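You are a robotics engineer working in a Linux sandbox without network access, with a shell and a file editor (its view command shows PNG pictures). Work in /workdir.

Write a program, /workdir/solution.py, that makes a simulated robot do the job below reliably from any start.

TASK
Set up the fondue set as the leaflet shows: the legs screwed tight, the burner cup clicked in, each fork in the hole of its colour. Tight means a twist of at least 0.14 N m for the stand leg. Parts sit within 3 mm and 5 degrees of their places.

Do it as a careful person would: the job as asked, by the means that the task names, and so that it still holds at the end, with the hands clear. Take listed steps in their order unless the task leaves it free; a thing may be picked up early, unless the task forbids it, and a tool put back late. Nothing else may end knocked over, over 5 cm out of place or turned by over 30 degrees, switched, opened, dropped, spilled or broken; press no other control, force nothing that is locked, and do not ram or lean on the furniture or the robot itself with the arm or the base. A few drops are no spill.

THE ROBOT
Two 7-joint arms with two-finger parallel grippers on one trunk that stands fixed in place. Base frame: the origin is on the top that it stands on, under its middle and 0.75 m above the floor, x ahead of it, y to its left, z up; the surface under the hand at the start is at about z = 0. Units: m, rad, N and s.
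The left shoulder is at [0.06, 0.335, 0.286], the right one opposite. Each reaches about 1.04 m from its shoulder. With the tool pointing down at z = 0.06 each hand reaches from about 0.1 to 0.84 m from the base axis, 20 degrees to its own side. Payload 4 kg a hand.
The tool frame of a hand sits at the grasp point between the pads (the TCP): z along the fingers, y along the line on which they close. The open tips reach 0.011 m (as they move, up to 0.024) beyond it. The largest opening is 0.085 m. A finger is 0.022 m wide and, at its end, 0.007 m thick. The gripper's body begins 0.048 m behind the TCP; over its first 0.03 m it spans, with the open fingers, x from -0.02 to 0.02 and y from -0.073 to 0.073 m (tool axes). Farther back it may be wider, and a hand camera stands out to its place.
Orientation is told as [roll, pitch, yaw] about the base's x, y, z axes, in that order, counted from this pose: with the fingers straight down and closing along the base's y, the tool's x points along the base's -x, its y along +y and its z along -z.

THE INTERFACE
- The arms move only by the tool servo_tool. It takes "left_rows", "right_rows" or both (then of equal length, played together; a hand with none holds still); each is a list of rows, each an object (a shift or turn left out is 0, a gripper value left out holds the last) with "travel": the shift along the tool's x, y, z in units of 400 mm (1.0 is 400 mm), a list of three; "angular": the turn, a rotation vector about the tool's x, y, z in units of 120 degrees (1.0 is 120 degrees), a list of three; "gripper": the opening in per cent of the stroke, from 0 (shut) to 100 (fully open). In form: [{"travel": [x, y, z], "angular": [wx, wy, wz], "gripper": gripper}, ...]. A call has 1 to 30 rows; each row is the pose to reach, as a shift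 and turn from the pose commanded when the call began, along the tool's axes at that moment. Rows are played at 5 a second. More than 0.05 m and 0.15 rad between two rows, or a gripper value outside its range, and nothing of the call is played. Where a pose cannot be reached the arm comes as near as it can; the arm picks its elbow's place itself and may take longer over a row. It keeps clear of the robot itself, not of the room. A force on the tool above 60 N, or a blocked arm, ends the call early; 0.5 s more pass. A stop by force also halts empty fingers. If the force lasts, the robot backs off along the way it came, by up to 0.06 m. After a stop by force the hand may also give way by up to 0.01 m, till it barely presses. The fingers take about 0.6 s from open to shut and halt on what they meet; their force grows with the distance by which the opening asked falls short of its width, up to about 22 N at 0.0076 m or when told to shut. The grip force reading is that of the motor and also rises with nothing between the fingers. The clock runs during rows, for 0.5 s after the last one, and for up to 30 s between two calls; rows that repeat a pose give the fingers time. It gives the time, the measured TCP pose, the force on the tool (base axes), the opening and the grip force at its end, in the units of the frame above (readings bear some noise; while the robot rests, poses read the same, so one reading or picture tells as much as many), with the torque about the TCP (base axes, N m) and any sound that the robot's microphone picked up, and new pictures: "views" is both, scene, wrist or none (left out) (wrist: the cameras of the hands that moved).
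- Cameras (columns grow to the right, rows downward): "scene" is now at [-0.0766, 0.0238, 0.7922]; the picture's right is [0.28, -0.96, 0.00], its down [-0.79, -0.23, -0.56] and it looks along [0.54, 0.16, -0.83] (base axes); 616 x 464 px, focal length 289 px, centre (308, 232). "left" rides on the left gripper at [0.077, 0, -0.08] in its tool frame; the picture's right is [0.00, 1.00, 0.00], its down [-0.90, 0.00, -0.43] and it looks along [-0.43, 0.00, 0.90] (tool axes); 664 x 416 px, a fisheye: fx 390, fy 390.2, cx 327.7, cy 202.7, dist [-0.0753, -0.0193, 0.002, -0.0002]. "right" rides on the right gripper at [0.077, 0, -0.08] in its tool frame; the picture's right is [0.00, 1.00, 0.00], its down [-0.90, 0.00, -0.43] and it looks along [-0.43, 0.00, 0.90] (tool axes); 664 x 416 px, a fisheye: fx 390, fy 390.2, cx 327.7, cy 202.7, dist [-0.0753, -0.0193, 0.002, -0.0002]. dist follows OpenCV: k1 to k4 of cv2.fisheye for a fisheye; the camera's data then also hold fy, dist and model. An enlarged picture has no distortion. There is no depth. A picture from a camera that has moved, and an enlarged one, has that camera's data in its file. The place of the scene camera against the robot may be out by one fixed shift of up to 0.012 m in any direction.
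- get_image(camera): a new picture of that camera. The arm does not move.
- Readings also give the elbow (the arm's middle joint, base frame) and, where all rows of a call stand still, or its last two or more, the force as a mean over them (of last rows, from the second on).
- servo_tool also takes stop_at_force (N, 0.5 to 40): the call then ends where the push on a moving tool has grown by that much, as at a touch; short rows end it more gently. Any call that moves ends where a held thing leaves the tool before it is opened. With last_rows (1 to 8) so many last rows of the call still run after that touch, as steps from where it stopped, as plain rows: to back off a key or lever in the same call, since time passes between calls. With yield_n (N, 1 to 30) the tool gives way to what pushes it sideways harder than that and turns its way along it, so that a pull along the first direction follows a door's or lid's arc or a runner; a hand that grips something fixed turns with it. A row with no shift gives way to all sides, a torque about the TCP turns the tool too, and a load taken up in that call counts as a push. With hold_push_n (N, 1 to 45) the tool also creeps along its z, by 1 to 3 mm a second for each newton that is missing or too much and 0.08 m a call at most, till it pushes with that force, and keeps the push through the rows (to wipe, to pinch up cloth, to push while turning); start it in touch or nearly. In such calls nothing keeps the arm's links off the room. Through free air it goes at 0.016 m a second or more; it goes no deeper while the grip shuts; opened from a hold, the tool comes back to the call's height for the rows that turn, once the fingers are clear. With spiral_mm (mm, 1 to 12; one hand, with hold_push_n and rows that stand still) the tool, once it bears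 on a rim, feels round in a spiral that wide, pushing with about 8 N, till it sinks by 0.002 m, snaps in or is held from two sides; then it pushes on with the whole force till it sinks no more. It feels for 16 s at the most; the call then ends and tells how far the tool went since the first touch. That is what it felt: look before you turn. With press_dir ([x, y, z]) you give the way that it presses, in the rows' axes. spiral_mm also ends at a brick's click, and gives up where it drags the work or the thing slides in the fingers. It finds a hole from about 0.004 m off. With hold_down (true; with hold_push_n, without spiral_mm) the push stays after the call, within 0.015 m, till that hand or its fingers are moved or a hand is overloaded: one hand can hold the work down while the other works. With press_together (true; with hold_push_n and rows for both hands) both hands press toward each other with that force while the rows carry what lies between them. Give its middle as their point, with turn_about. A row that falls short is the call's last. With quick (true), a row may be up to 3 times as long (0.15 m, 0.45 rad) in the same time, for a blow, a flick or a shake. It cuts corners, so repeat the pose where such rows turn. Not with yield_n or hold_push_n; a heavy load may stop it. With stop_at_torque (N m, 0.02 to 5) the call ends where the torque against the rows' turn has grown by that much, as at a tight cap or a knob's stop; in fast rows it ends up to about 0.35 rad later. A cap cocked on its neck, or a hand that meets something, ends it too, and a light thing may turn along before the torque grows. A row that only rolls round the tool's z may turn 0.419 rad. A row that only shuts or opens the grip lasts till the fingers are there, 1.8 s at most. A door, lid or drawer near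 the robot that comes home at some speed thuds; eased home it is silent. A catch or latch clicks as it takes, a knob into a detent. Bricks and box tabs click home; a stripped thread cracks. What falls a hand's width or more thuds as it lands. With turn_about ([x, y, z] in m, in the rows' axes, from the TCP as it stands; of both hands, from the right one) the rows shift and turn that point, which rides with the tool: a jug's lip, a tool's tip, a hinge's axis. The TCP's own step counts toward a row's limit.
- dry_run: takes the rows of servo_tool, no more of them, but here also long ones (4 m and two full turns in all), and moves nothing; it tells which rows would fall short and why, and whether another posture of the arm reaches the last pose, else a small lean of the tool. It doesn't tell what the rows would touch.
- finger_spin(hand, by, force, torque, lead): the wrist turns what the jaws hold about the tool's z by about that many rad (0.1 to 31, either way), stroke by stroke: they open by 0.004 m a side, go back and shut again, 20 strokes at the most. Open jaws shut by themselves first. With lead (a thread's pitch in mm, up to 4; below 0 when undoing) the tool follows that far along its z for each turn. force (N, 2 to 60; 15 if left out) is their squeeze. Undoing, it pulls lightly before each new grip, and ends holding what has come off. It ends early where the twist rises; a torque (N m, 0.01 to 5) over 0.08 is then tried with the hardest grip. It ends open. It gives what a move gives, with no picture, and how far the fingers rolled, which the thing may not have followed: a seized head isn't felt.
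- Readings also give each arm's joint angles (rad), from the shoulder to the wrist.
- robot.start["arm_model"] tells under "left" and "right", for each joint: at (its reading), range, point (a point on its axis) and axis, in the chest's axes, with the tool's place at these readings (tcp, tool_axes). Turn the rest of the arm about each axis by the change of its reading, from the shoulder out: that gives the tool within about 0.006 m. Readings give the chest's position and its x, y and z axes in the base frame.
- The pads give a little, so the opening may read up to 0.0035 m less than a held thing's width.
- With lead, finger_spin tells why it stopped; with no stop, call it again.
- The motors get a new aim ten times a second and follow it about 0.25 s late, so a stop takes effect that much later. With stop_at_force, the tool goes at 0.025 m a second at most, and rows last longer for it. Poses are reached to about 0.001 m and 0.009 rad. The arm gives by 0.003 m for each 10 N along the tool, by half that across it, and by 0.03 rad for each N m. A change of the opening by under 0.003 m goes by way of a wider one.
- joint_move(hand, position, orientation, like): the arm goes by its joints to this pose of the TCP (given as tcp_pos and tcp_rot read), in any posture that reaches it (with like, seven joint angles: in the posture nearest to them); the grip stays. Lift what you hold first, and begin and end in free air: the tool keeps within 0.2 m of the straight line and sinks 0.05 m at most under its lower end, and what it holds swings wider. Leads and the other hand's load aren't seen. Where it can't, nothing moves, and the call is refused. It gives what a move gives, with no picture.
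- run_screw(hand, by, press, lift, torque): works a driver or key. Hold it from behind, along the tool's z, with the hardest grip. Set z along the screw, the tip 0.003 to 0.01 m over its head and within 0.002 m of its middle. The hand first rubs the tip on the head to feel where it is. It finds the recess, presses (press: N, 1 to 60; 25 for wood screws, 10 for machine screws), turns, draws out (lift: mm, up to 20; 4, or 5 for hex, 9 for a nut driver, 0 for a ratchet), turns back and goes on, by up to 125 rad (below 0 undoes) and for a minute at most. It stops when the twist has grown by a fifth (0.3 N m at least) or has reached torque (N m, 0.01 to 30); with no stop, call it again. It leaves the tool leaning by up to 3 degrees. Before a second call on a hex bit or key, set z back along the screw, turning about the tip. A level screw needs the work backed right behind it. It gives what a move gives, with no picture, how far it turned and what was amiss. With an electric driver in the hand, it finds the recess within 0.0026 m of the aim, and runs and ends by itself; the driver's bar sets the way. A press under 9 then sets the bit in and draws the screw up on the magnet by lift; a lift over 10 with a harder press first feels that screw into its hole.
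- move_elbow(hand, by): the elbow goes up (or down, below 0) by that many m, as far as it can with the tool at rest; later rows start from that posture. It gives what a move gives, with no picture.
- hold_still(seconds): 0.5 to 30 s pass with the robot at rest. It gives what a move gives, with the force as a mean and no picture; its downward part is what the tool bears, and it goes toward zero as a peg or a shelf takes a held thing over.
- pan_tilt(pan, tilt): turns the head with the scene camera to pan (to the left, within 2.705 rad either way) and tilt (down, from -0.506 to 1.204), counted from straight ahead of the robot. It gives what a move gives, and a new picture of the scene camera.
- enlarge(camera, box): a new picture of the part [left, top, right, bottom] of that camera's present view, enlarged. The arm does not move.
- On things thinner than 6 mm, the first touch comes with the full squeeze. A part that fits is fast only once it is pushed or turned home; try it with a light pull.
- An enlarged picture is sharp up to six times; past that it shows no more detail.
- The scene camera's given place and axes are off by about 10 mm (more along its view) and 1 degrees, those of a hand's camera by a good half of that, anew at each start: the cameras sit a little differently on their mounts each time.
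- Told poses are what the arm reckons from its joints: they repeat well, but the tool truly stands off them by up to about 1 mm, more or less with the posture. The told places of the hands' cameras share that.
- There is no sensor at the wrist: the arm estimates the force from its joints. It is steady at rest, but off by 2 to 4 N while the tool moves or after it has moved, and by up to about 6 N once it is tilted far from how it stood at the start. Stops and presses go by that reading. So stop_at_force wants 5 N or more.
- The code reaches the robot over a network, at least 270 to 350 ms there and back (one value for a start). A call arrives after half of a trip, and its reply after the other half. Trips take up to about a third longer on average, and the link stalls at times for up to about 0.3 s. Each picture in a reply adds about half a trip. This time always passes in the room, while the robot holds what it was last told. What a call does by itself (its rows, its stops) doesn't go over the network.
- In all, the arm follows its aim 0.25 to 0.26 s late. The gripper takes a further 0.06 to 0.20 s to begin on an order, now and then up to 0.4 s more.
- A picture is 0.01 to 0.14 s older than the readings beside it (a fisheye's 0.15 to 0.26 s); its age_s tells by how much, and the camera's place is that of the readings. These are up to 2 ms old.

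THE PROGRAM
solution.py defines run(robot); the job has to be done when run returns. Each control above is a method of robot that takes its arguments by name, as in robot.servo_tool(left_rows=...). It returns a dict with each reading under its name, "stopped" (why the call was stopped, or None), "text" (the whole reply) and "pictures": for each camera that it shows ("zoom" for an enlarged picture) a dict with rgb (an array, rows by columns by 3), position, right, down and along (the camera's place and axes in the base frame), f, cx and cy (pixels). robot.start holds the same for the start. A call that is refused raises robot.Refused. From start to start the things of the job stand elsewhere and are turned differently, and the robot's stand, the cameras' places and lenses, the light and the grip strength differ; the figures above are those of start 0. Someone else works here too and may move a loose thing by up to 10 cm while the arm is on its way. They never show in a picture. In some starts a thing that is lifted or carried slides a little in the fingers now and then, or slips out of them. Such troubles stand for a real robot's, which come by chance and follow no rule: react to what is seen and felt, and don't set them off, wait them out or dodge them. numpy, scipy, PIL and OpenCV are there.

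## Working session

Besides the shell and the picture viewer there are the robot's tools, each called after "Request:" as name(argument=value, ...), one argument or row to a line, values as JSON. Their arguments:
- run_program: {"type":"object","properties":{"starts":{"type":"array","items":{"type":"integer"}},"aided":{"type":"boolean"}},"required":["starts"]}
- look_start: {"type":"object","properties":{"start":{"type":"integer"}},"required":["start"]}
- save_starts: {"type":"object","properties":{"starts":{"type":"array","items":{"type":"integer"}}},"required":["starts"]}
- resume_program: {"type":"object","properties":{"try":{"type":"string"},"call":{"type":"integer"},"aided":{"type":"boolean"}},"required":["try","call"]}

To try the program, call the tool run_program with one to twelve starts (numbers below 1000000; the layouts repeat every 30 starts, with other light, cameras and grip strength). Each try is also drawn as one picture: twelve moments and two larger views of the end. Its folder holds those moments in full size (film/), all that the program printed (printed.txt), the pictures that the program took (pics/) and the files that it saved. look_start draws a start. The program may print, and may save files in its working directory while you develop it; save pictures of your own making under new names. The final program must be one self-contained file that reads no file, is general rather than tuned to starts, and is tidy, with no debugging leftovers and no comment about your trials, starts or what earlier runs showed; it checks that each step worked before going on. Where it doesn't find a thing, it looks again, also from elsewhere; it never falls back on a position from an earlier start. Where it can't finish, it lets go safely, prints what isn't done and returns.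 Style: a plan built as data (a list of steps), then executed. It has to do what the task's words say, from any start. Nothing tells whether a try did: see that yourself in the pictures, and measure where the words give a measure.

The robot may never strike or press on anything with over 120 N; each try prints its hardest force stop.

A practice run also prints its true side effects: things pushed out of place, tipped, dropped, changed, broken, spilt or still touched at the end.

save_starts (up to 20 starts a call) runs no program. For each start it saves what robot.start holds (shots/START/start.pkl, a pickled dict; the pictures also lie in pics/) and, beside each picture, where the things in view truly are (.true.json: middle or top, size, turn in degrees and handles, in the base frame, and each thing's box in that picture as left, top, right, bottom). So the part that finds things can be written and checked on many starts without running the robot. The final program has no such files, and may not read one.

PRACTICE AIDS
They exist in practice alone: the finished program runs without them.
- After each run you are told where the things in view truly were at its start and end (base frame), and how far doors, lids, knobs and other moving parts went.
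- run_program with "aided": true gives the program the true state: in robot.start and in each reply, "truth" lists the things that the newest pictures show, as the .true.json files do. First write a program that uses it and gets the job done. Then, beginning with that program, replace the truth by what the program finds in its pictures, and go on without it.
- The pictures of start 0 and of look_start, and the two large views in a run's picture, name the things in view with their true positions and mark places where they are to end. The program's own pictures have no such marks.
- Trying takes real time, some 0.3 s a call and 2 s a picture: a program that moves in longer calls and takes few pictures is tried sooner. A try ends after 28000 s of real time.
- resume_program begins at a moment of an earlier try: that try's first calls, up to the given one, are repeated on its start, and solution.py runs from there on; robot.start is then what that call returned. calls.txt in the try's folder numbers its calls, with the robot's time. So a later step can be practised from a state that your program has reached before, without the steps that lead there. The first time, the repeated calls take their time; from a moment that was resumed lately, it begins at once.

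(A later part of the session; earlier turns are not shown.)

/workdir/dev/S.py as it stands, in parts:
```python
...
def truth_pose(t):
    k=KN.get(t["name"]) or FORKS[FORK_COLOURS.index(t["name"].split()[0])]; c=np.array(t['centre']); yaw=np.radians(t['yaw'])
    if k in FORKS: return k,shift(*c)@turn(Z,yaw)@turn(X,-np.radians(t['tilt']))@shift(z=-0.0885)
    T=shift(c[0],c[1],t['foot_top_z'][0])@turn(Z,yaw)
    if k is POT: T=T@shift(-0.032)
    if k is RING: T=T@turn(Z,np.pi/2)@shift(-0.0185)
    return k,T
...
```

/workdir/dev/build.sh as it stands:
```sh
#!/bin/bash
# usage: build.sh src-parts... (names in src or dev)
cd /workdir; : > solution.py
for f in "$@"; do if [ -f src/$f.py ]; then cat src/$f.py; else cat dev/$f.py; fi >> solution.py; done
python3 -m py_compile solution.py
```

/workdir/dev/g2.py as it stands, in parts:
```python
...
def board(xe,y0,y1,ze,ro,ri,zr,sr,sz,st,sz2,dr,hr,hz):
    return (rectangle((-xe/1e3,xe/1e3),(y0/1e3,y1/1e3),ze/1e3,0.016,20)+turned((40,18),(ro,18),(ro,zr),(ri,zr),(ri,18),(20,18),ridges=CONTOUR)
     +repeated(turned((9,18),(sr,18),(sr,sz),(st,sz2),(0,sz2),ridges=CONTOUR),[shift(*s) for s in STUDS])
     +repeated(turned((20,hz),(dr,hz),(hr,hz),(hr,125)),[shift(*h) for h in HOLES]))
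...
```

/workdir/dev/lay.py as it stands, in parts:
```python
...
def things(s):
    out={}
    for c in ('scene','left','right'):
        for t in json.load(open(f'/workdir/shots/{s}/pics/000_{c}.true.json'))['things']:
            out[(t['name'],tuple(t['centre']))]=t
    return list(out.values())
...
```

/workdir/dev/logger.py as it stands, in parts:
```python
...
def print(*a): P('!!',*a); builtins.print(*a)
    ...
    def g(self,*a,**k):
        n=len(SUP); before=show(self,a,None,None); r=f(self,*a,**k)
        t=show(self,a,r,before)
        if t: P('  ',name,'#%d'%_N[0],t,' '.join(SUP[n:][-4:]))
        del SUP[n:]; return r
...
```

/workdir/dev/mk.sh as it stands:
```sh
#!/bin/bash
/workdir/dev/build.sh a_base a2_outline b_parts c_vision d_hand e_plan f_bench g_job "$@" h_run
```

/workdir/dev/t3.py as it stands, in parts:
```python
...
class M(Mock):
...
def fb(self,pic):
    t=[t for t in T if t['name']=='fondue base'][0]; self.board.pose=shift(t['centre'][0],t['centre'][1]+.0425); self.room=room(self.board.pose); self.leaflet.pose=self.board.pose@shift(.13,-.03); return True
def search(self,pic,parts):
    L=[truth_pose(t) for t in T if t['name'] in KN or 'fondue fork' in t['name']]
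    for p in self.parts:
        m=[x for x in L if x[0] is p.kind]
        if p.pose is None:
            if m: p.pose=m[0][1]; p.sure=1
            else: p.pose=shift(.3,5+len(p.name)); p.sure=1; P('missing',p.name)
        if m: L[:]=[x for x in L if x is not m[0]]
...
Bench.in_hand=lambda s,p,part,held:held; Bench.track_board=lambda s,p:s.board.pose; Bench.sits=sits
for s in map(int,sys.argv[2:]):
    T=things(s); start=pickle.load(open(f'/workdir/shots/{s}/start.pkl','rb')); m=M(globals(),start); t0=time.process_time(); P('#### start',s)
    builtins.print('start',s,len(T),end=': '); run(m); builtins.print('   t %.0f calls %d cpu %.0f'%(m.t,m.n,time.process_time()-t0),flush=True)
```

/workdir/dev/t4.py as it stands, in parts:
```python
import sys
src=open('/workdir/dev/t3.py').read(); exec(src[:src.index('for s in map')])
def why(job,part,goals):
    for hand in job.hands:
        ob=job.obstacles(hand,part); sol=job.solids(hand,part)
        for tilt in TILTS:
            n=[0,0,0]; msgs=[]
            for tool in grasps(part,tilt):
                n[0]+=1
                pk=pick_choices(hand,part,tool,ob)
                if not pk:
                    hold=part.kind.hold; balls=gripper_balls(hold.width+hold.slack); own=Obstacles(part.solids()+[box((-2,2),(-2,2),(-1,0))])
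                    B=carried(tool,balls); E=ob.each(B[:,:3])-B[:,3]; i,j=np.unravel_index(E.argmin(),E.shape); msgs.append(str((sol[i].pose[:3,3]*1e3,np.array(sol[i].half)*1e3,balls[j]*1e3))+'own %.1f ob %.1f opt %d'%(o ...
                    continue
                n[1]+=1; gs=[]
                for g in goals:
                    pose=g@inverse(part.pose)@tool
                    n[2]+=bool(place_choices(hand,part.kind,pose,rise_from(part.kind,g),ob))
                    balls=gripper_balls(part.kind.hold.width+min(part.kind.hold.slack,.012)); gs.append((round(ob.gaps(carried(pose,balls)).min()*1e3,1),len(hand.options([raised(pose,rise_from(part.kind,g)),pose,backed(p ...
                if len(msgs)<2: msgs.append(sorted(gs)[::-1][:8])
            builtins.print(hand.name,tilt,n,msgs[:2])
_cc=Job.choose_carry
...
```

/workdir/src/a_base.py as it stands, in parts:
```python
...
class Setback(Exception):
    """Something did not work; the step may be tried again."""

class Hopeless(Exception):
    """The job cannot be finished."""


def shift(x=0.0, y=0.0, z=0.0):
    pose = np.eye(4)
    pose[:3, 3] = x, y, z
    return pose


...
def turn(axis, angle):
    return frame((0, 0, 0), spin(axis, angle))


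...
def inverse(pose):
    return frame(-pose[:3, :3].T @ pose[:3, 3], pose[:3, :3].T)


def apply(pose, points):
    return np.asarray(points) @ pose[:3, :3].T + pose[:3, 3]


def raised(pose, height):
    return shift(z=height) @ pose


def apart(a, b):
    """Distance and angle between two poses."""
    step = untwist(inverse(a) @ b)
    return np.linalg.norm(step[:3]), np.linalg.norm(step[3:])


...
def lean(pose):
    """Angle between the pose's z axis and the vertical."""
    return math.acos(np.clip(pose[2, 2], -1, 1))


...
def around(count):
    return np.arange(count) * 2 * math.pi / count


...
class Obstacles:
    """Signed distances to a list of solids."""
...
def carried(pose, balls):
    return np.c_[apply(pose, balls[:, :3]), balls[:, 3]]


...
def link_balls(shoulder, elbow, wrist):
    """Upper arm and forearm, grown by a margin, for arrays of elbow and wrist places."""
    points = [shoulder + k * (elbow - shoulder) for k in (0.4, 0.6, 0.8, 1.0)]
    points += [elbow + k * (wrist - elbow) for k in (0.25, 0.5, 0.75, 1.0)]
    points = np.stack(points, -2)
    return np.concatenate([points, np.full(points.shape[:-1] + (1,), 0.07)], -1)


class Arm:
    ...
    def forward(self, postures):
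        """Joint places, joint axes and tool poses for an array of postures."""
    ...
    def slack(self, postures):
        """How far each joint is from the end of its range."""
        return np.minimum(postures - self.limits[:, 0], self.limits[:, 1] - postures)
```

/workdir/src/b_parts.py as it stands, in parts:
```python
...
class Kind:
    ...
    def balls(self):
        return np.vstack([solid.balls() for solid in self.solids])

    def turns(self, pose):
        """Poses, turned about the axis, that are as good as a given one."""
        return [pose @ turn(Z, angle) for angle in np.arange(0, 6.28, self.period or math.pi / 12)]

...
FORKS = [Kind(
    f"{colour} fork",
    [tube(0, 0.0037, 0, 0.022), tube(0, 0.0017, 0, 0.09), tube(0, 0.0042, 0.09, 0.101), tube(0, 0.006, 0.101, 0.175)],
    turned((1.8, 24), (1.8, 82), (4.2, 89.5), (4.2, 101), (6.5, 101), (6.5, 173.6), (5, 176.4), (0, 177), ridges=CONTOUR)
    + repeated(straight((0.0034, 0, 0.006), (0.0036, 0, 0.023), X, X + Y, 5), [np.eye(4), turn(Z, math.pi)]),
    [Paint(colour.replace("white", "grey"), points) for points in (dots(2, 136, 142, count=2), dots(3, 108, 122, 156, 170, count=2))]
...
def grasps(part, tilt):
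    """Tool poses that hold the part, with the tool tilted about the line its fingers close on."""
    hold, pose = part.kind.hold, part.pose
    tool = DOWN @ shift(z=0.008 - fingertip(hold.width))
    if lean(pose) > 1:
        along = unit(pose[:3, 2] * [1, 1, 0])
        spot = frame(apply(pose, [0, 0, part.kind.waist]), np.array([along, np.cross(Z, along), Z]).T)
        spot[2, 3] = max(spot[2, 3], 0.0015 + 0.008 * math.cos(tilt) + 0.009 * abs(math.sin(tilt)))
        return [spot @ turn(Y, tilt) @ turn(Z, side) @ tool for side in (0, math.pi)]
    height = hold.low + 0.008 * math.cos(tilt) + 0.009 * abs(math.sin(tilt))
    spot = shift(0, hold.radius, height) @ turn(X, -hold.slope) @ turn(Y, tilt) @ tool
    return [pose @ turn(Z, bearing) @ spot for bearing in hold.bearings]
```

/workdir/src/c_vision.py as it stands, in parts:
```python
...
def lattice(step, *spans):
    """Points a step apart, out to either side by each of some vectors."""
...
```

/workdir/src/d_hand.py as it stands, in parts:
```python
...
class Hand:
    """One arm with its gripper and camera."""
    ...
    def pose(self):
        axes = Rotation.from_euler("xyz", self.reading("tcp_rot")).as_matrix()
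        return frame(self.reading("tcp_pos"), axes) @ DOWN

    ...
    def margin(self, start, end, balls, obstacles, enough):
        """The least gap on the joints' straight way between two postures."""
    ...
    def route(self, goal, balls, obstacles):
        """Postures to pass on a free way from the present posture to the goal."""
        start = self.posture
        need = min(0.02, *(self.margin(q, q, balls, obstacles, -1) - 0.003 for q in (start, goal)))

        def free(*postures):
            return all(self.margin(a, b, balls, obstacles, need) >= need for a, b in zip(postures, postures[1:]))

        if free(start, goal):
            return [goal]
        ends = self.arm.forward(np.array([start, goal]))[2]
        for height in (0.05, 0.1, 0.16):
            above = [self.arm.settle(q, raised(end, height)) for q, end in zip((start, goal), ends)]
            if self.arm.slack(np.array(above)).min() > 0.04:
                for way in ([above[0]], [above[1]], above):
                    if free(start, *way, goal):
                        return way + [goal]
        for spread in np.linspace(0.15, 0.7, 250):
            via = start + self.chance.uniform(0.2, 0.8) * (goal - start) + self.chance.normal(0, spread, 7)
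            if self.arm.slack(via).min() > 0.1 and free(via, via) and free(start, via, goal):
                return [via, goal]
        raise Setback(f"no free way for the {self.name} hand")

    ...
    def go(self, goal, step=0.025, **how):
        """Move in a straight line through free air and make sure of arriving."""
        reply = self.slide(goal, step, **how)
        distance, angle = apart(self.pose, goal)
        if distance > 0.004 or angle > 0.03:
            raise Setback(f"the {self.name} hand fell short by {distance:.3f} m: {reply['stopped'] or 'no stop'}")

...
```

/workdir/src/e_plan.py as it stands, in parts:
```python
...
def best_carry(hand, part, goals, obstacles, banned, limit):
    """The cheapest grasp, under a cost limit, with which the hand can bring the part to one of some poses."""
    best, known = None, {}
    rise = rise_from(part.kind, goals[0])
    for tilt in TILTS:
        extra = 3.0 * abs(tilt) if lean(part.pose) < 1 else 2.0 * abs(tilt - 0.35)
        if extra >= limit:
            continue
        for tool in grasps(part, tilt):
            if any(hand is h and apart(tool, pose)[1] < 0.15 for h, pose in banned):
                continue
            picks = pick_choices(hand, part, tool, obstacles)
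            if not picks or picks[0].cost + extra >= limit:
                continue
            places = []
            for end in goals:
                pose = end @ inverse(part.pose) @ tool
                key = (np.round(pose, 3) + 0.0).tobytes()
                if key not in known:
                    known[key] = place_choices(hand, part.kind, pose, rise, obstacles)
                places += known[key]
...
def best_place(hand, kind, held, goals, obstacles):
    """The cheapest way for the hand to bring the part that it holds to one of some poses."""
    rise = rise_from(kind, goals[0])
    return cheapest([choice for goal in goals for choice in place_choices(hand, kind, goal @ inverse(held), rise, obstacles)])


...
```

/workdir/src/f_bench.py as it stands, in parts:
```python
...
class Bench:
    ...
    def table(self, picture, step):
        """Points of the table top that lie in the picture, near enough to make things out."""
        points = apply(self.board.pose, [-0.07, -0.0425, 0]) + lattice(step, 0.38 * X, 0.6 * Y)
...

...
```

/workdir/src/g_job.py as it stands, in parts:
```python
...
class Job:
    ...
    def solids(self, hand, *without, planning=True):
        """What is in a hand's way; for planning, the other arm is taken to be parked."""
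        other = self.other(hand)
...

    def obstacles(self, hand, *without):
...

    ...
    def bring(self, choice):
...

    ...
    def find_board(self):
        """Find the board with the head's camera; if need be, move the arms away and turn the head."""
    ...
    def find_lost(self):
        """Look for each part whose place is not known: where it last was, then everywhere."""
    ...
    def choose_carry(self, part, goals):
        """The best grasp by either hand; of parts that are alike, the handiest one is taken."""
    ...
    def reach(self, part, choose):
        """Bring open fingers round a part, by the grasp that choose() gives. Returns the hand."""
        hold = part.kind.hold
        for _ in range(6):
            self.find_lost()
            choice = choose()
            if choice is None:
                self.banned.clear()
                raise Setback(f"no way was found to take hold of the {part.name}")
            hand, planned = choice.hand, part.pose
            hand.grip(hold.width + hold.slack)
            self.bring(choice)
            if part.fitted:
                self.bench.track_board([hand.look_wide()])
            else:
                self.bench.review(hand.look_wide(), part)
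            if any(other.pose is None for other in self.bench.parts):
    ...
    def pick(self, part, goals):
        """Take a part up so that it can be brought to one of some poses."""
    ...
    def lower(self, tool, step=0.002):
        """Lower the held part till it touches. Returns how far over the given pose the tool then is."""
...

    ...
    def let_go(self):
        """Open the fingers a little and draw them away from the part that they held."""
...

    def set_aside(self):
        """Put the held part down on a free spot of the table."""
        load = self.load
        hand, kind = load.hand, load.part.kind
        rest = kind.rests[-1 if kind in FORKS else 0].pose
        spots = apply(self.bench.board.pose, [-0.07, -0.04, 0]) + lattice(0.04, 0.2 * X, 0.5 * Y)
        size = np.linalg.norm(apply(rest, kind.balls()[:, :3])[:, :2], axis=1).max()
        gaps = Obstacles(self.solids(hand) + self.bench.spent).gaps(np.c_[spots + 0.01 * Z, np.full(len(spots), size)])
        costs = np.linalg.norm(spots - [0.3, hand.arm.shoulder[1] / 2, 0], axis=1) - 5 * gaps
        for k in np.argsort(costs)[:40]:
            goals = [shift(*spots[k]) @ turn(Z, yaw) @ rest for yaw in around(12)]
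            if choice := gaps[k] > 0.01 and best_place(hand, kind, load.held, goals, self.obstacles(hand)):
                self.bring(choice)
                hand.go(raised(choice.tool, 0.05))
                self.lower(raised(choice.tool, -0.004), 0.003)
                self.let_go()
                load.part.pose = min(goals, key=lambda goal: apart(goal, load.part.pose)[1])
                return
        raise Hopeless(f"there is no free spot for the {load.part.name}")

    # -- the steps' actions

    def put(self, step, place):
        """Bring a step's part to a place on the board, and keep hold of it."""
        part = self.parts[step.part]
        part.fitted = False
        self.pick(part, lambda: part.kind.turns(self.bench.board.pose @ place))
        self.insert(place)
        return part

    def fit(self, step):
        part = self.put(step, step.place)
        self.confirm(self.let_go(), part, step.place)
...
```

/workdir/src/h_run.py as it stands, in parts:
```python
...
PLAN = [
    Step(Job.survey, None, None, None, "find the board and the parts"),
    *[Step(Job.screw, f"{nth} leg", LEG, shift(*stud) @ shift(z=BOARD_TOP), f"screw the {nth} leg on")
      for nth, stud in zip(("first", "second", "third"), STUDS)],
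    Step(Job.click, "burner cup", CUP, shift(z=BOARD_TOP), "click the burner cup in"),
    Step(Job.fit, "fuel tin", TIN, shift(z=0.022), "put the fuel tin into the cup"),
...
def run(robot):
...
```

```bash
cd /workdir; python3 - <<'E'
p='src/b_parts.py'; s=open(p).read()
s=s.replace("""        return [spot @ turn(Y, tilt) @ turn(Z, side) @ tool for side in (0, math.pi)]
""","""        return [spot @ turn(X, roll) @ turn(Y, tilt) @ turn(Z, side) @ tool
                for roll in (0, 0.15, -0.15, 0.3, -0.3) for side in (0, math.pi)]
""")
open(p,'w').write(s)
p='src/e_plan.py'; s=open(p).read()
s=s.replace("""        extra = 3.0 * abs(tilt) if lean(part.pose) < 1 else 2.0 * abs(tilt - 0.35)
        if extra >= limit:
            continue
        for tool in grasps(part, tilt):
            if any(hand is h and apart(tool, pose)[1] < 0.15 for h, pose in banned):
                continue
""","""        for tool in grasps(part, tilt):
            extra = 3.0 * abs(tilt) if lean(part.pose) < 1 else 2.0 * abs(tilt - 0.35) + 3.0 * abs(tool[2, 1])
            if extra >= limit or any(hand is h and apart(tool, pose)[1] < 0.14 for h, pose in banned):
                continue
""")
open(p,'w').write(s)
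p='src/g_job.py'; s=open(p).read()
a=s.index("    def set_aside(self):"); b=s.index("    # -- the steps' actions")
s=s[:a]+'''    def free_places(self, kind):
        """For each free spot of the table, the handiest first, the poses in which a part may rest there."""
        bench, rest = self.bench, kind.rests[-1 if kind in FORKS else 0].pose
        spots = apply(bench.board.pose, [-0.07, -0.04, 0]) + lattice(0.04, 0.2 * X, 0.5 * Y)
        size = np.linalg.norm(apply(rest, kind.balls()[:, :3])[:, :2], axis=1).max()
        gaps = Obstacles(bench.solids() + bench.room + bench.spent).gaps(np.c_[spots + 0.01 * Z, np.full(len(spots), size)], 0.08)
        reaches = np.min([np.linalg.norm(spots[:, :2] - hand.arm.shoulder[:2], axis=1) for hand in self.hands], axis=0)
        costs = 2 * np.abs(reaches - 0.38) + 0.3 * np.linalg.norm(spots - bench.board.pose[:3, 3], axis=1) - 5 * gaps
        return [[shift(*spots[k]) @ turn(Z, yaw) @ rest for yaw in around(12)] for k in np.argsort(costs)[:60] if gaps[k] > 0.01]

    def set_aside(self):
        """Put the held part down on a free spot of the table."""
        load = self.load
        hand, kind = load.hand, load.part.kind
        for goals in self.free_places(kind):
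            if choice := best_place(hand, kind, load.held, goals, self.obstacles(hand)):
                self.bring(choice)
                hand.go(raised(choice.tool, 0.05))
                self.lower(raised(choice.tool, -0.004), 0.003)
                self.let_go()
                load.part.pose = min(goals, key=lambda goal: apart(goal, choice.tool @ load.held)[1])
                return
        raise Hopeless(f"there is no free spot for the {load.part.name}")

'''+s[b:]
s=s.replace('''        part.fitted = False
        self.pick(part, lambda: part.kind.turns(self.bench.board.pose @ place))
''','''        part.fitted = False
        self.find_lost()
        if not self.choose_carry(part, part.kind.turns(self.bench.board.pose @ place)):
            self.pick(part, lambda: sum(self.free_places(part.kind)[:24:4], []))
            self.set_aside()
        self.pick(part, lambda: part.kind.turns(self.bench.board.pose @ place))
''')
open(p,'w').write(s)
E
dev/mk.sh logger; cd dev; export OMP_NUM_THREADS=1 OPENBLAS_NUM_THREADS=1; (timeout 550 python3 t3.py a $(seq 0 2 29) > /tmp/a.log 2>&1 &) ; timeout 550 python3 t3.py b $(seq 1 2 29) 2>&1 | cut -c1-150 | uniq | tail -60; sleep 15; cut -c1-150 /tmp/a.log | uniq
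```

```text
start 1 16: put the blue fork into its hole: no free way for the right hand
The fondue set is set up.
   t 1463 calls 309 cpu 55
start 3 16: The fondue set is set up.
   t 1458 calls 315 cpu 40
start 5 16: The fondue set is set up.
   t 1456 calls 313 cpu 50
start 7 16: The fondue set is set up.
   t 1433 calls 307 cpu 48
start 9 16: The fondue set is set up.
   t 1436 calls 300 cpu 51
start 11 16: The fondue set is set up.
   t 1485 calls 315 cpu 51
start 13 16: The fondue set is set up.
   t 1463 calls 308 cpu 57
start 15 16: The fondue set is set up.
   t 1458 calls 313 cpu 53
start 17 16: The fondue set is set up.
   t 1439 calls 307 cpu 49
start 19 16: put the yellow fork into its hole: no free way for the right hand
put the blue fork into its hole: no free way for the right hand
The fondue set is set up.
   t 1497 calls 324 cpu 55
start 0 16: The fondue set is set up.
   t 1461 calls 306 cpu 49
start 2 16: The fondue set is set up.
   t 1485 calls 320 cpu 45
start 4 16: The fondue set is set up.
   t 1469 calls 319 cpu 45
start 6 16: The fondue set is set up.
   t 1426 calls 302 cpu 47
start 8 16: put the green fork into its hole: no free way for the right hand
Stopped: there is no free spot for the green fork. Not done: put the green fork into its hole; put the blue fork into its hole; put the white fork int
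   t 1215 calls 247 cpu 38
start 10 16: The fondue set is set up.
   t 1498 calls 324 cpu 43
start 12 16: The fondue set is set up.
   t 1452 calls 309 cpu 47
start 14 16: The fondue set is set up.
   t 1454 calls 312 cpu 45
start 16 16: put the blue fork into its hole: no free way for the right hand
put the white fork into its hole: no free way for the right hand
The fondue set is set up.
   t 1538 calls 330 cpu 64
start 18 16: The fondue set is set up.
   t 1469 calls 308 cpu 54
start 20 16: The fondue set is set up.
   t 1478 calls 316 cpu 44
```

```bash
cd /workdir/dev; export OMP_NUM_THREADS=1 OPENBLAS_NUM_THREADS=1; cat > t5.py <<'E'
import sys
src=open('/workdir/dev/t3.py').read(); exec(src[:src.index('for s in map')])
_ro=Hand.route
def ro(self,goal,balls,ob):
    try: return _ro(self,goal,balls,ob)
    except Setback:
        st=self.posture; np.set_printoptions(precision=2)
        builtins.print('from',st,'to',goal,[round(self.margin(q,q,balls,ob,-1),3) for q in (st,goal)])
        pts,_,tools=self.arm.forward(np.linspace(st,goal,9))
        for p,t in zip(pts,tools):
            B=carried(t,balls); g=ob.gaps(B); builtins.print(t[:3,3],t[:3,2],'%.3f'%g.min(),B[g.argmin()],'links %.3f'%ob.gaps(link_balls(self.arm.shoulder,p[3],p[5])).min())
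        sys.exit()
Hand.route=ro
s=int(sys.argv[2]); T=things(s); start=pickle.load(open(f'/workdir/shots/{s}/start.pkl','rb')); run(M(globals(),start))
E
python3 t5.py a 8 2>&1 | cut -c1-200 & python3 t5.py b 16 2>&1 | cut -c1-200 > /tmp/b.log; wait; cat /tmp/b.log;  python3 t5.py b 1 2>&1 | cut -c1-200
```

```text
from [ 0.15  0.58 -0.00  1.63  0.02  1.31  0.05] to [ 0.09  0.59  0.00  1.77  2.14 -1.59 -0.69] [np.float64(0.036), np.float64(0.022)]
[ 0.43 -0.28  0.16] [-0.36 -0.08 -0.93] 0.036 [ 0.42 -0.27  0.14  0.00] links 0.043
[ 0.54 -0.33  0.14] [ 0.02 -0.23 -0.97] -0.018 [ 0.43 -0.38  0.08  0.00] links 0.043
[ 0.65 -0.34  0.16] [ 0.39 -0.24 -0.89] -0.027 [ 0.58 -0.41  0.07  0.00] links 0.043
[ 0.74 -0.29  0.21] [ 0.67 -0.08 -0.74] -0.063 [ 0.77 -0.27  0.22  0.00] links 0.043
[ 0.76 -0.20  0.25] [ 0.77  0.22 -0.60] -0.089 [ 0.79 -0.20  0.24  0.00] links 0.043
[ 0.73 -0.11  0.27] [ 0.66  0.55 -0.51] -0.074 [ 0.78 -0.16  0.15  0.00] links 0.043
[ 0.63 -0.03  0.28] [ 0.37  0.80 -0.47] -0.065 [ 0.68 -0.04  0.17  0.00] links 0.043
[ 0.50 -0.01  0.28] [-0.04  0.90 -0.44] 0.047 [0.54 0.00 0.15 0.00] links 0.043
[ 0.37 -0.04  0.30] [-0.47  0.80 -0.37] 0.022 [ 0.36 -0.03  0.18  0.00] links 0.043
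from [-0.12  0.98  0.06  1.68  2.26 -1.72 -0.34] to [ 0.22  0.71  0.00  1.43 -0.08  1.38 -0.19] [np.float64(0.031), np.float64(0.025)]
[ 0.39 -0.15  0.18] [-0.50  0.84 -0.20] 0.031 [ 0.45 -0.25  0.16  0.03] links 0.044
[ 0.53 -0.11  0.13] [-0.10  0.90 -0.43] -0.005 [ 0.57 -0.13  0.15  0.01] links 0.044
[ 0.67 -0.12  0.11] [ 0.32  0.77 -0.55] -0.030 [ 0.71 -0.20  0.17  0.01] links 0.043
[ 0.77 -0.19  0.12] [ 0.62  0.49 -0.61] -0.115 [ 0.80 -0.18  0.13  0.00] links 0.035
[ 0.81 -0.26  0.13] [ 0.72  0.16 -0.67] -0.154 [ 0.84 -0.26  0.12  0.00] links 0.029
[ 0.78 -0.32  0.12] [ 0.61 -0.12 -0.78] -0.121 [ 0.81 -0.33  0.11  0.00] links 0.025
[ 0.70 -0.33  0.10] [ 0.35 -0.24 -0.91] -0.081 [ 0.74 -0.29  0.21  0.03] links 0.025
[ 0.59 -0.29  0.11] [-0.01 -0.18 -0.98] -0.021 [ 0.59 -0.28  0.08  0.00] links 0.026
[ 0.47 -0.21  0.15] [-0.37  0.00 -0.93] 0.025 [ 0.47 -0.19  0.12  0.00] links 0.031
from [ 0.03  0.85  0.05  1.64  2.20 -1.59 -0.53] to [ 0.32  0.74  0.00  1.36 -0.11  1.41 -0.27] [np.float64(0.044), np.float64(0.025)]
[ 0.42 -0.08  0.20] [-0.47  0.80 -0.37] 0.050 [ 0.42 -0.06  0.18  0.00] links 0.044
[ 0.56 -0.04  0.17] [-0.04  0.87 -0.50] 0.010 [ 0.63 -0.10  0.22  0.01] links 0.044
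[ 0.70 -0.05  0.18] [ 0.37  0.76 -0.53] -0.064 [ 0.69 -0.03  0.16  0.00] links 0.044
[ 0.79 -0.11  0.18] [ 0.66  0.50 -0.56] -0.104 [ 0.82 -0.10  0.18  0.00] links 0.044
[ 0.82 -0.19  0.18] [ 0.76  0.19 -0.63] -0.139 [ 0.85 -0.19  0.17  0.00] links 0.044
[ 0.79 -0.24  0.15] [ 0.65 -0.08 -0.76] -0.104 [ 0.82 -0.25  0.15  0.00] links 0.044
[ 0.71 -0.26  0.12] [ 0.38 -0.20 -0.90] -0.059 [ 0.75 -0.22  0.23  0.03] links 0.044
[ 0.59 -0.22  0.11] [ 0.01 -0.16 -0.99] -0.012 [ 0.60 -0.21  0.09  0.00] links 0.044
[ 0.47 -0.15  0.15] [-0.37 -0.01 -0.93] 0.025 [ 0.47 -0.14  0.12  0.00] links 0.044
```

```bash
cd /workdir; python3 - <<'E'
p='src/d_hand.py'; s=open(p).read()
a=s.index("        for spread in np.linspace(0.15, 0.7, 250):"); b=s.index('        raise Setback(f"no free way')
s=s[:a]+'''        for spread in np.linspace(0.1, 0.7, 400):
            detour = self.chance.normal(0, spread, 7) * [1, 1, 0.5, 1, 0.5, 0.5, 0.3]
            for way in ([(start + goal) / 2 + detour], [start + detour, goal + detour]):
                if self.arm.slack(np.array(way)).min() > 0.1 and free(way[0], way[-1]) and free(start, *way, goal):
                    return way + [goal]
'''+s[b:]
open(p,'w').write(s)
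p='src/g_job.py'; s=open(p).read()
s=s.replace('''        self.find_lost()
        if not self.choose_carry(part, part.kind.turns(self.bench.board.pose @ place)):
            self.pick(part, lambda: sum(self.free_places(part.kind)[:24:4], []))
            self.set_aside()
        self.pick(part, lambda: part.kind.turns(self.bench.board.pose @ place))
''','''        try:
            self.pick(part, lambda: part.kind.turns(self.bench.board.pose @ place))
        except Awkward:
            self.pick(part, lambda: sum(self.free_places(part.kind)[:24:4], []))
            self.set_aside()
            self.pick(part, lambda: part.kind.turns(self.bench.board.pose @ place))
''')
s=s.replace('raise Setback(f"no way was found to take hold of the {part.name}")','raise Awkward(f"no way was found to take hold of the {part.name}")')
open(p,'w').write(s)
p='src/a_base.py'; s=open(p).read()
s=s.replace('''class Hopeless(Exception):''','''class Awkward(Setback):
    """A part cannot be taken so that it can be brought where it is wanted."""


class Hopeless(Exception):''')
open(p,'w').write(s)
E
dev/mk.sh logger; cd dev; export OMP_NUM_THREADS=1 OPENBLAS_NUM_THREADS=1; (timeout 550 python3 t3.py a 8 16 22 24 26 28 > /tmp/a.log 2>&1 &) ; timeout 550 python3 t3.py b 1 19 21 23 25 27 29 2>&1 | cut -c1-150 | uniq | tail -60; sleep 5; cut -c1-150 /tmp/a.log | uniq; head -70 /tmp/outa.txt
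```

```text
start 1 16: The fondue set is set up.
   t 1467 calls 309 cpu 29
start 19 16: The fondue set is set up.
   t 1520 calls 333 cpu 24
start 21 16: The fondue set is set up.
   t 1463 calls 309 cpu 25
start 23 16: The fondue set is set up.
   t 1506 calls 329 cpu 26
start 25 16: put the yellow fork into its hole: no way was found to take hold of the yellow fork
put the yellow fork into its hole: no way was found to take hold of the yellow fork
Stopped: it failed too often. Not done: put the yellow fork into its hole; put the green fork into its hole; put the blue fork into its hole; put the 
   t 1114 calls 219 cpu 22
start 27 16: The fondue set is set up.
   t 1454 calls 306 cpu 26
start 29 16: The fondue set is set up.
   t 1499 calls 322 cpu 31
start 8 16: The fondue set is set up.
   t 1487 calls 315 cpu 29
start 16 16: The fondue set is set up.
   t 1558 calls 342 cpu 27
start 22 16: The fondue set is set up.
   t 1459 calls 309 cpu 27
start 24 16: The fondue set is set up.
   t 1434 calls 301 cpu 27
start 26 16: The fondue set is set up.
   t 1535 calls 339 cpu 29
start 28 16: The fondue set is set up.
   t 1442 calls 305 cpu 25
#### start 8
== find the board and the parts #0 t 0.0 cpu 0
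== screw the first leg on #14 t 48.8 cpu 1
   choose_carry #14 right cost 0.9 tilt 0.00 at [175.0 116.0   0.0] cpu 2.6 
   lower #33 short -0.5 F [0.0 0.0 0.0] 
 # 46 finger_spin 234.6 rose to the torque
== screw the second leg on #49 t 237.0 cpu 4
   choose_carry #49 right cost 1.1 tilt 0.00 at [245.0  36.0   0.0] cpu 1.8 
   lower #68 short -0.5 F [0.0 0.0 0.0] 
 # 81 finger_spin 429.9 rose to the torque
== screw the third leg on #84 t 432.3 cpu 6
   choose_carry #84 right cost 2.8 tilt 0.55 at [151.0 295.0   0.0] cpu 0.9 
   lower #104 short -0.5 F [0.0 0.0 0.0] 
 # 117 finger_spin 633.8 rose to the torque
== click the burner cup in #120 t 636.2 cpu 8
   choose_carry #120 left cost 2.9 tilt 0.20 at [ 168.0 -259.0    0.0] cpu 1.0 
   lower #142 short -0.6 F [0.0 0.0 0.0] 
== put the fuel tin into the cup #146 t 698.4 cpu 9
   choose_carry #146 right cost 1.9 tilt 0.00 at [ 571.0 -327.0    0.0] cpu 1.3 
   lower #167 short -0.2 F [0.0 0.0 0.0] 
== put the damper on the tin #171 t 757.1 cpu 10
   choose_carry #171 left cost 1.7 tilt 0.00 at [153.0 -50.0   0.0] cpu 1.9 
   lower #194 short -0.5 F [0.0 0.0 0.0] 
== put the pot ring on the legs #198 t 819.5 cpu 12
   choose_carry #198 left cost 1.7 tilt 0.20 at [279.5 370.0   0.0] cpu 0.4 
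   lower #217 short -0.2 F [0.0 0.0 0.0] 
== put the pot on the ring #221 t 869.9 cpu 13
   choose_carry #221 left cost 0.9 tilt 0.08 at [472.4 393.5   0.0] cpu 0.4 
   lower #240 short -0.5 F [0.0 0.0 0.0] 
== put the crock into the pot #244 t 920.1 cpu 14
   choose_carry #244 left cost 3.5 tilt 0.38 at [144.0 476.0   0.0] cpu 1.1 
   lower #265 short 1.5 F [0.0 0.0 0.0] 
== put the lid on #269 t 978.8 cpu 15
   choose_carry #269 right cost 1.8 tilt 0.20 at [ 334.0 -420.0    0.0] cpu 1.4 
   lower #290 short -0.5 F [0.0 0.0 0.0] 
== put the red fork into its hole #294 t 1036.0 cpu 16
   choose_carry #294 right cost 3.2 tilt 0.38 at [ 279.4 -246.4   22.0] cpu 1.7 
   lower #318 short 1.9 F [0.0 0.0 0.0] 
== put the yellow fork into its hole #322 t 1111.6 cpu 18
   choose_carry #322 right cost 4.8 tilt 0.38 at [ 259.4 -152.4   22.0] cpu 1.6 
   lower #345 short 1.9 F [0.0 0.0 0.0] 
== put the green fork into its hole #349 t 1184.1 cpu 20
   choose_carry #349 right cost 4.3 tilt 0.38 at [ 292.4 -309.4   22.0] cpu 1.5 
   lower #373 short 1.9 F [0.0 0.0 0.0] 
== put the blue fork into its hole #377 t 1258.2 cpu 22
   choose_carry #377 right cost 4.7 tilt 0.38 at [ 272.4 -215.4   22.0] cpu 2.2 
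   lower #402 short 1.9 F [0.0 0.0 0.0] 
== put the white fork into its hole #406 t 1338.3 cpu 25
   choose_carry #406 right cost 3.2 tilt 0.38 at [ 266.4 -183.4   22.0] cpu 1.9 
   lower #428 short 1.9 F [0.0 0.0 0.0] 
== put the purple fork into its hole #432 t 1408.3 cpu 27
   choose_carry #432 right cost 3.3 tilt 0.38 at [ 285.4 -278.4   22.0] cpu 1.8 
   lower #453 short 1.9 F [0.0 0.0 0.0] 
== look the set over and clear the hands away #457 t 1475.4 cpu 29
!! The fondue set is set up.
#### start 16
== find the board and the parts #459 t 0.0 cpu 29
== screw the first leg on #473 t 48.7 cpu 30
   choose_carry #473 right cost 1.0 tilt 0.00 at [145.0  71.0   0.0] cpu 1.6 
   lower #492 short -0.5 F [0.0 0.0 0.0] 
 # 505 finger_spin 234.5 rose to the torque
== screw the second leg on #508 t 237.0 cpu 32
   choose_carry #508 right cost 0.9 tilt 0.00 at [164.0 215.0   0.0] cpu 0.7 
   lower #527 short -0.5 F [0.0 0.0 0.0] 
 # 540 finger_spin 427.1 rose to the torque
== screw the third leg on #543 t 429.6 cpu 33
   choose_carry #543 right cost 2.5 tilt 0.38 at [ 43.0 223.0   0.0] cpu 1.0 
   lower #562 short -0.5 F [0.0 0.0 0.0] 
 # 575 finger_spin 629.4 rose to the torque
== click the burner cup in #578 t 631.8 cpu 35
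```

```bash
cd /workdir/dev; export OMP_NUM_THREADS=1 OPENBLAS_NUM_THREADS=1; sed -i 's/msgs\[:2\])/msgs[:10:2] if tilt in (0,.38) and hand.name=="right" else "")/' t4.py; python3 t4.py a 25 2>&1 | sed 's/array//g; s/  */ /g' | cut -c1-700 | grep -v '^left'
```

```text
yellow fork [ 327.6 -245.1 22.0] [1.0 0.0 0.0]
right 0.0 [10, 0, 0] ['(([ 397.7, -182.1, 121.0]), ([105.0, 18.0, 7.0]), ([ -9.8, 61.7, -75.0, 9.0]))own 4.5 ob -8.5 opt 21', '(([ 397.7, -182.1, 121.0]), ([105.0, 18.0, 7.0]), ([ -9.8, 61.7, -75.0, 9.0]))own 4.5 ob -15.3 opt 25', '(([ 397.7, -182.1, 121.0]), ([105.0, 18.0, 7.0]), ([ 0.0, 0.0, -100.0, 44.0]))own 4.5 ob -19.0 opt 20', '(([ 397.7, -182.1, 121.0]), ([105.0, 18.0, 7.0]), ([ -9.8, 61.7, -75.0, 9.0]))own 4.5 ob -0.5 opt 22', '(([ 397.7, -182.1, 121.0]), ([105.0, 18.0, 7.0]), ([ 0.0, 0.0, -100.0, 44.0]))own 4.5 ob -35.8 opt 18']
right 0.2 [10, 0, 0] 
right -0.2 [10, 0, 0] 
right 0.38 [10, 0, 0] ['(([ 494.7, -181.8, 66.0]), ([ 5.0, 1000.0, 48.0]), ([ -9.8, 53.1, -58.9, 9.0]))own 4.0 ob -9.2 opt 20', '(([ 397.7, -182.1, 121.0]), ([105.0, 18.0, 7.0]), ([ 9.8, 61.7, -75.0, 9.0]))own 4.0 ob -13.8 opt 20', '(([ 397.7, -182.1, 121.0]), ([105.0, 18.0, 7.0]), ([ 0.0, 0.0, -100.0, 44.0]))own 4.0 ob -20.9 opt 17', '(([ 397.7, -182.1, 121.0]), ([105.0, 18.0, 7.0]), ([ -9.8, 61.7, -75.0, 9.0]))own 4.0 ob -4.6 opt 20', '(([ 397.7, -182.1, 121.0]), ([105.0, 18.0, 7.0]), ([ 0.0, 0.0, -100.0, 44.0]))own 4.0 ob -36.7 opt 13']
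right -0.38 [10, 0, 0] 
right 0.55 [10, 0, 0] 
right -0.55 [10, 0, 0] 
right 0.75 [10, 0, 0] 
right -0.75 [10, 0, 0] 
```

```bash
cd /workdir/dev; export OMP_NUM_THREADS=1 OPENBLAS_NUM_THREADS=1; cat > t6.py <<'E'
import sys
src=open('/workdir/dev/t3.py').read(); exec(src[:src.index('for s in map')])
for s in range(30):
    T=things(s); b=[t for t in T if t['name']=='fondue base'][0]['centre']
    F=[(t['name'][:3],truth_pose(t)[1]) for t in T if 'fondue fork' in t['name']]
    B=shift(b[0],b[1]+.0425)
    L=sorted([(round((apply(inverse(B)@p,[0,0,.13])[1]+.173)*1e3),round(apply(inverse(B)@p,[0,0,.13])[0]*1e3),n) for n,p in F])[::-1]
    builtins.print(s,np.round(F[0][1][:2,2],2),L[:2],L[-1])
E
python3 t6.py a
```

```text
Traceback (most recent call last):
  File "/workdir/dev/t6.py", line 4, in <module>
    T=things(s); b=[t for t in T if t['name']=='fondue base'][0]['centre']
                   ~~~~~~~~~~~~~~~~~~~~~~~~~~~~~~~~~~~~~~~~~~^^^
IndexError: list index out of range
```

```bash
cd /workdir/dev; export OMP_NUM_THREADS=1 OPENBLAS_NUM_THREADS=1; cat lay.py; sed -i "s/T=things(s); b=/T=things(s)\n    if not any(t['name']=='fondue base' for t in T): builtins.print(s,[t['name'] for t in T]); continue\n    b=/" t6.py; python3 t6.py a
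```

```text
import json,glob,pickle,numpy as np,cv2
def things(s):
    out={}
    for c in ('scene','left','right'):
        for t in json.load(open(f'/workdir/shots/{s}/pics/000_{c}.true.json'))['things']:
            out[(t['name'],tuple(t['centre']))]=t
    return list(out.values())
if __name__=='__main__':
    import collections
    for s in range(30):
        T=things(s); print(s,len(T),' '.join('%s(%.2f,%.2f)'%(t['name'].split()[-1] if 'fork' not in t['name'] else 'F%d'%t['yaw'],*t['centre'][:2]) for t in T if 'fork' not in t['name'] or 'blue' in t['name']))
0 ['red fondue fork', 'yellow fondue fork', 'green fondue fork', 'blue fondue fork', 'white fondue fork', 'purple fondue fork', 'fuel tin', 'burner damper', 'pot ring', 'fondue pot', 'dip crock', 'fondue lid', 'stand leg', 'stand leg', 'stand leg', 'burner cup']
1 ['red fondue fork', 'yellow fondue fork', 'green fondue fork', 'blue fondue fork', 'white fondue fork', 'purple fondue fork', 'fuel tin', 'burner damper', 'pot ring', 'fondue pot', 'dip crock', 'fondue lid', 'stand leg', 'stand leg', 'stand leg', 'burner cup']
2 ['red fondue fork', 'yellow fondue fork', 'green fondue fork', 'blue fondue fork', 'white fondue fork', 'purple fondue fork', 'fuel tin', 'burner damper', 'pot ring', 'fondue pot', 'dip crock', 'fondue lid', 'stand leg', 'stand leg', 'stand leg', 'burner cup']
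3 ['red fondue fork', 'yellow fondue fork', 'green fondue fork', 'blue fondue fork', 'white fondue fork', 'purple fondue fork', 'fuel tin', 'burner damper', 'pot ring', 'fondue pot', 'dip crock', 'fondue lid', 'stand leg', 'stand leg', 'stand leg', 'burner cup']
4 ['red fondue fork', 'yellow fondue fork', 'green fondue fork', 'blue fondue fork', 'white fondue fork', 'purple fondue fork', 'fuel tin', 'burner damper', 'pot ring', 'fondue pot', 'dip crock', 'fondue lid', 'stand leg', 'stand leg', 'stand leg', 'burner cup']
5 ['red fondue fork', 'yellow fondue fork', 'green fondue fork', 'blue fondue fork', 'white fondue fork', 'purple fondue fork', 'fuel tin', 'burner damper', 'pot ring', 'fondue pot', 'dip crock', 'fondue lid', 'stand leg', 'stand leg', 'stand leg', 'burner cup']
6 ['red fondue fork', 'yellow fondue fork', 'green fondue fork', 'blue fondue fork', 'white fondue fork', 'purple fondue fork', 'fuel tin', 'burner damper', 'pot ring', 'fondue pot', 'dip crock', 'fondue lid', 'stand leg', 'stand leg', 'stand leg', 'burner cup']
7 ['red fondue fork', 'yellow fondue fork', 'green fondue fork', 'blue fondue fork', 'white fondue fork', 'purple fondue fork', 'fuel tin', 'burner damper', 'pot ring', 'fondue pot', 'dip crock', 'fondue lid', 'stand leg', 'stand leg', 'stand leg', 'burner cup']
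8 ['red fondue fork', 'yellow fondue fork', 'green fondue fork', 'blue fondue fork', 'white fondue fork', 'purple fondue fork', 'fuel tin', 'burner damper', 'pot ring', 'fondue pot', 'dip crock', 'fondue lid', 'stand leg', 'stand leg', 'stand leg', 'burner cup']
9 ['red fondue fork', 'yellow fondue fork', 'green fondue fork', 'blue fondue fork', 'white fondue fork', 'purple fondue fork', 'fuel tin', 'burner damper', 'pot ring', 'fondue pot', 'dip crock', 'fondue lid', 'stand leg', 'stand leg', 'stand leg', 'burner cup']
10 ['red fondue fork', 'yellow fondue fork', 'green fondue fork', 'blue fondue fork', 'white fondue fork', 'purple fondue fork', 'fuel tin', 'burner damper', 'pot ring', 'fondue pot', 'dip crock', 'fondue lid', 'stand leg', 'stand leg', 'stand leg', 'burner cup']
11 ['red fondue fork', 'yellow fondue fork', 'green fondue fork', 'blue fondue fork', 'white fondue fork', 'purple fondue fork', 'fuel tin', 'burner damper', 'pot ring', 'fondue pot', 'dip crock', 'fondue lid', 'stand leg', 'stand leg', 'stand leg', 'burner cup']
12 ['red fondue fork', 'yellow fondue fork', 'green fondue fork', 'blue fondue fork', 'white fondue fork', 'purple fondue fork', 'fuel tin', 'burner damper', 'pot ring', 'fondue pot', 'dip crock', 'fondue lid', 'stand leg', 'stand leg', 'stand leg', 'burner cup']
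13 ['red fondue fork', 'yellow fondue fork', 'green fondue fork', 'blue fondue fork', 'white fondue fork', 'purple fondue fork', 'fuel tin', 'burner damper', 'pot ring', 'fondue pot', 'dip crock', 'fondue lid', 'stand leg', 'stand leg', 'stand leg', 'burner cup']
14 ['red fondue fork', 'yellow fondue fork', 'green fondue fork', 'blue fondue fork', 'white fondue fork', 'purple fondue fork', 'fuel tin', 'burner damper', 'pot ring', 'fondue pot', 'dip crock', 'fondue lid', 'stand leg', 'stand leg', 'stand leg', 'burner cup']
15 ['red fondue fork', 'yellow fondue fork', 'green fondue fork', 'blue fondue fork', 'white fondue fork', 'purple fondue fork', 'fuel tin', 'burner damper', 'pot ring', 'fondue pot', 'dip crock', 'fondue lid', 'stand leg', 'stand leg', 'stand leg', 'burner cup']
16 ['red fondue fork', 'yellow fondue fork', 'green fondue fork', 'blue fondue fork', 'white fondue fork', 'purple fondue fork', 'fuel tin', 'burner damper', 'pot ring', 'fondue pot', 'dip crock', 'fondue lid', 'stand leg', 'stand leg', 'stand leg', 'burner cup']
17 ['red fondue fork', 'yellow fondue fork', 'green fondue fork', 'blue fondue fork', 'white fondue fork', 'purple fondue fork', 'fuel tin', 'burner damper', 'pot ring', 'fondue pot', 'dip crock', 'fondue lid', 'stand leg', 'stand leg', 'stand leg', 'burner cup']
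18 ['red fondue fork', 'yellow fondue fork', 'green fondue fork', 'blue fondue fork', 'white fondue fork', 'purple fondue fork', 'fuel tin', 'burner damper', 'pot ring', 'fondue pot', 'dip crock', 'fondue lid', 'stand leg', 'stand leg', 'stand leg', 'burner cup']
19 ['red fondue fork', 'yellow fondue fork', 'green fondue fork', 'blue fondue fork', 'white fondue fork', 'purple fondue fork', 'fuel tin', 'burner damper', 'pot ring', 'fondue pot', 'dip crock', 'fondue lid', 'stand leg', 'stand leg', 'stand leg', 'burner cup']
20 ['red fondue fork', 'yellow fondue fork', 'green fondue fork', 'blue fondue fork', 'white fondue fork', 'purple fondue fork', 'fuel tin', 'burner damper', 'pot ring', 'fondue pot', 'dip crock', 'fondue lid', 'stand leg', 'stand leg', 'stand leg', 'burner cup']
21 ['red fondue fork', 'yellow fondue fork', 'green fondue fork', 'blue fondue fork', 'white fondue fork', 'purple fondue fork', 'fuel tin', 'burner damper', 'pot ring', 'fondue pot', 'dip crock', 'fondue lid', 'stand leg', 'stand leg', 'stand leg', 'burner cup']
22 ['red fondue fork', 'yellow fondue fork', 'green fondue fork', 'blue fondue fork', 'white fondue fork', 'purple fondue fork', 'fuel tin', 'burner damper', 'pot ring', 'fondue pot', 'dip crock', 'fondue lid', 'stand leg', 'stand leg', 'stand leg', 'burner cup']
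23 ['red fondue fork', 'yellow fondue fork', 'green fondue fork', 'blue fondue fork', 'white fondue fork', 'purple fondue fork', 'fuel tin', 'burner damper', 'pot ring', 'fondue pot', 'dip crock', 'fondue lid', 'stand leg', 'stand leg', 'stand leg', 'burner cup']
24 ['red fondue fork', 'yellow fondue fork', 'green fondue fork', 'blue fondue fork', 'white fondue fork', 'purple fondue fork', 'fuel tin', 'burner damper', 'pot ring', 'fondue pot', 'dip crock', 'fondue lid', 'stand leg', 'stand leg', 'stand leg', 'burner cup']
25 ['red fondue fork', 'yellow fondue fork', 'green fondue fork', 'blue fondue fork', 'white fondue fork', 'purple fondue fork', 'fuel tin', 'burner damper', 'pot ring', 'fondue pot', 'dip crock', 'fondue lid', 'stand leg', 'stand leg', 'stand leg', 'burner cup']
26 ['red fondue fork', 'yellow fondue fork', 'green fondue fork', 'blue fondue fork', 'white fondue fork', 'purple fondue fork', 'fuel tin', 'burner damper', 'pot ring', 'fondue pot', 'dip crock', 'fondue lid', 'stand leg', 'stand leg', 'stand leg', 'burner cup']
27 ['red fondue fork', 'yellow fondue fork', 'green fondue fork', 'blue fondue fork', 'white fondue fork', 'purple fondue fork', 'fuel tin', 'burner damper', 'pot ring', 'fondue pot', 'dip crock', 'fondue lid', 'stand leg', 'stand leg', 'stand leg', 'burner cup']
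28 ['red fondue fork', 'yellow fondue fork', 'green fondue fork', 'blue fondue fork', 'white fondue fork', 'purple fondue fork', 'fuel tin', 'burner damper', 'pot ring', 'fondue pot', 'dip crock', 'fondue lid', 'stand leg', 'stand leg', 'stand leg', 'burner cup']
29 ['red fondue fork', 'yellow fondue fork', 'green fondue fork', 'blue fondue fork', 'white fondue fork', 'purple fondue fork', 'fuel tin', 'burner damper', 'pot ring', 'fondue pot', 'dip crock', 'fondue lid', 'stand leg', 'stand leg', 'stand leg', 'burner cup']
```

```bash
cd /workdir/dev; export OMP_NUM_THREADS=1 OPENBLAS_NUM_THREADS=1; cat > t6.py <<'E'
import sys
src=open('/workdir/dev/t3.py').read(); exec(src[:src.index('for s in map')])
for s in range(30):
    T=things(s); start=pickle.load(open(f'/workdir/shots/{s}/start.pkl','rb')); job=Job(M(globals(),start),[p for p in PLAN if p.part]); job.find_board()
    F=[(t['name'][:3],truth_pose(t)[1]) for t in T if 'fondue fork' in t['name']]
    B=job.bench.board.pose
    L=sorted([(round((apply(inverse(B)@p,[0,0,.13])[1]+.173)*1e3),round(apply(inverse(B)@p,[0,0,.13])[0]*1e3),n) for n,p in F])[::-1]
    builtins.print(s,B[:2,3]*1e3,np.round(F[0][1][:2,2],2),L[0],L[-1])
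E
python3 t6.py a 2>&1 | tail -32
```

```text
0 [405.0 130.4] [ 1.0 -0.0] (-50, 43, 'yel') (-210, 38, 'gre')
1 [384.6 155.6] [1.0 0.0] (-74, 34, 'yel') (-234, 35, 'gre')
2 [390.4 -49.6] [1.0 0.0] (-67, 57, 'yel') (-227, 59, 'gre')
3 [ 385.9 -165.7] [1.0 0.0] (-69, 100, 'yel') (-229, 102, 'gre')
4 [386.6 -56.0] [1.0 0.0] (-102, 95, 'yel') (-262, 99, 'gre')
5 [395.8 -10.9] [ 1.0 -0.2] (-103, 75, 'yel') (-260, 44, 'gre')
6 [403.4 -60.4] [1.0 0.0] (-74, 37, 'yel') (-234, 39, 'gre')
7 [408.7 -73.4] [1.0 0.0] (-49, 58, 'yel') (-209, 57, 'gre')
8 [372.6 129.5] [1.0 0.2] (-82, 12, 'yel') (-239, 43, 'gre')
9 [403.6  37.1] [1.0 0.1] (-55, 23, 'yel') (-215, 33, 'gre')
10 [ 378.4 -157.4] [1.0 0.0] (-65, 61, 'yel') (-225, 59, 'gre')
11 [398.0   6.2] [ 0.9 -0.4] (-139, 115, 'yel') (-284, 49, 'gre')
12 [402.5 -52.7] [1.0 0.0] (-59, 40, 'yel') (-219, 40, 'gre')
13 [385.3  51.8] [ 1.0 -0.1] (-73, 3, 'yel') (-232, -15, 'gre')
14 [399.4 -76.1] [ 1.0 -0.0] (-74, 99, 'yel') (-234, 96, 'gre')
15 [387.9  49.9] [1.0 0.0] (-73, 76, 'yel') (-233, 73, 'gre')
16 [354.9  96.7] [1.0 0.0] (-69, 61, 'yel') (-229, 59, 'gre')
17 [397.1 -59.8] [1.0 0.2] (-91, 16, 'yel') (-248, 51, 'gre')
18 [394.8  98.5] [ 1.0 -0.0] (-63, 48, 'yel') (-223, 46, 'gre')
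19 [340.1 101.4] [1.0 0.1] (-102, 90, 'yel') (-262, 97, 'gre')
20 [346.1 -32.6] [ 1.0 -0.1] (-93, 35, 'yel') (-252, 13, 'gre')
21 [408.9 -55.8] [1.0 0.0] (-67, 54, 'yel') (-227, 51, 'gre')
22 [403.5 133.0] [ 1.0 -0.0] (-45, 59, 'yel') (-205, 55, 'gre')
23 [381.8  32.2] [1.0 0.1] (-51, 68, 'yel') (-211, 81, 'gre')
24 [410.4 133.1] [ 0.8 -0.6] (-138, 80, 'yel') (-268, -13, 'gre')
25 [397.2 -27.1] [1.0 0.0] (-41, 60, 'yel') (-200, 66, 'gre')
26 [354.0  89.2] [ 1.0 -0.0] (-98, 67, 'yel') (-258, 60, 'gre')
27 [410.5  53.3] [1.0 0.0] (-70, 27, 'yel') (-230, 28, 'gre')
28 [408.3  37.7] [ 1.0 -0.1] (-59, 34, 'yel') (-219, 23, 'gre')
29 [350.1 190.2] [ 1.0 -0.1] (-92, 77, 'yel') (-252, 65, 'gre')
```

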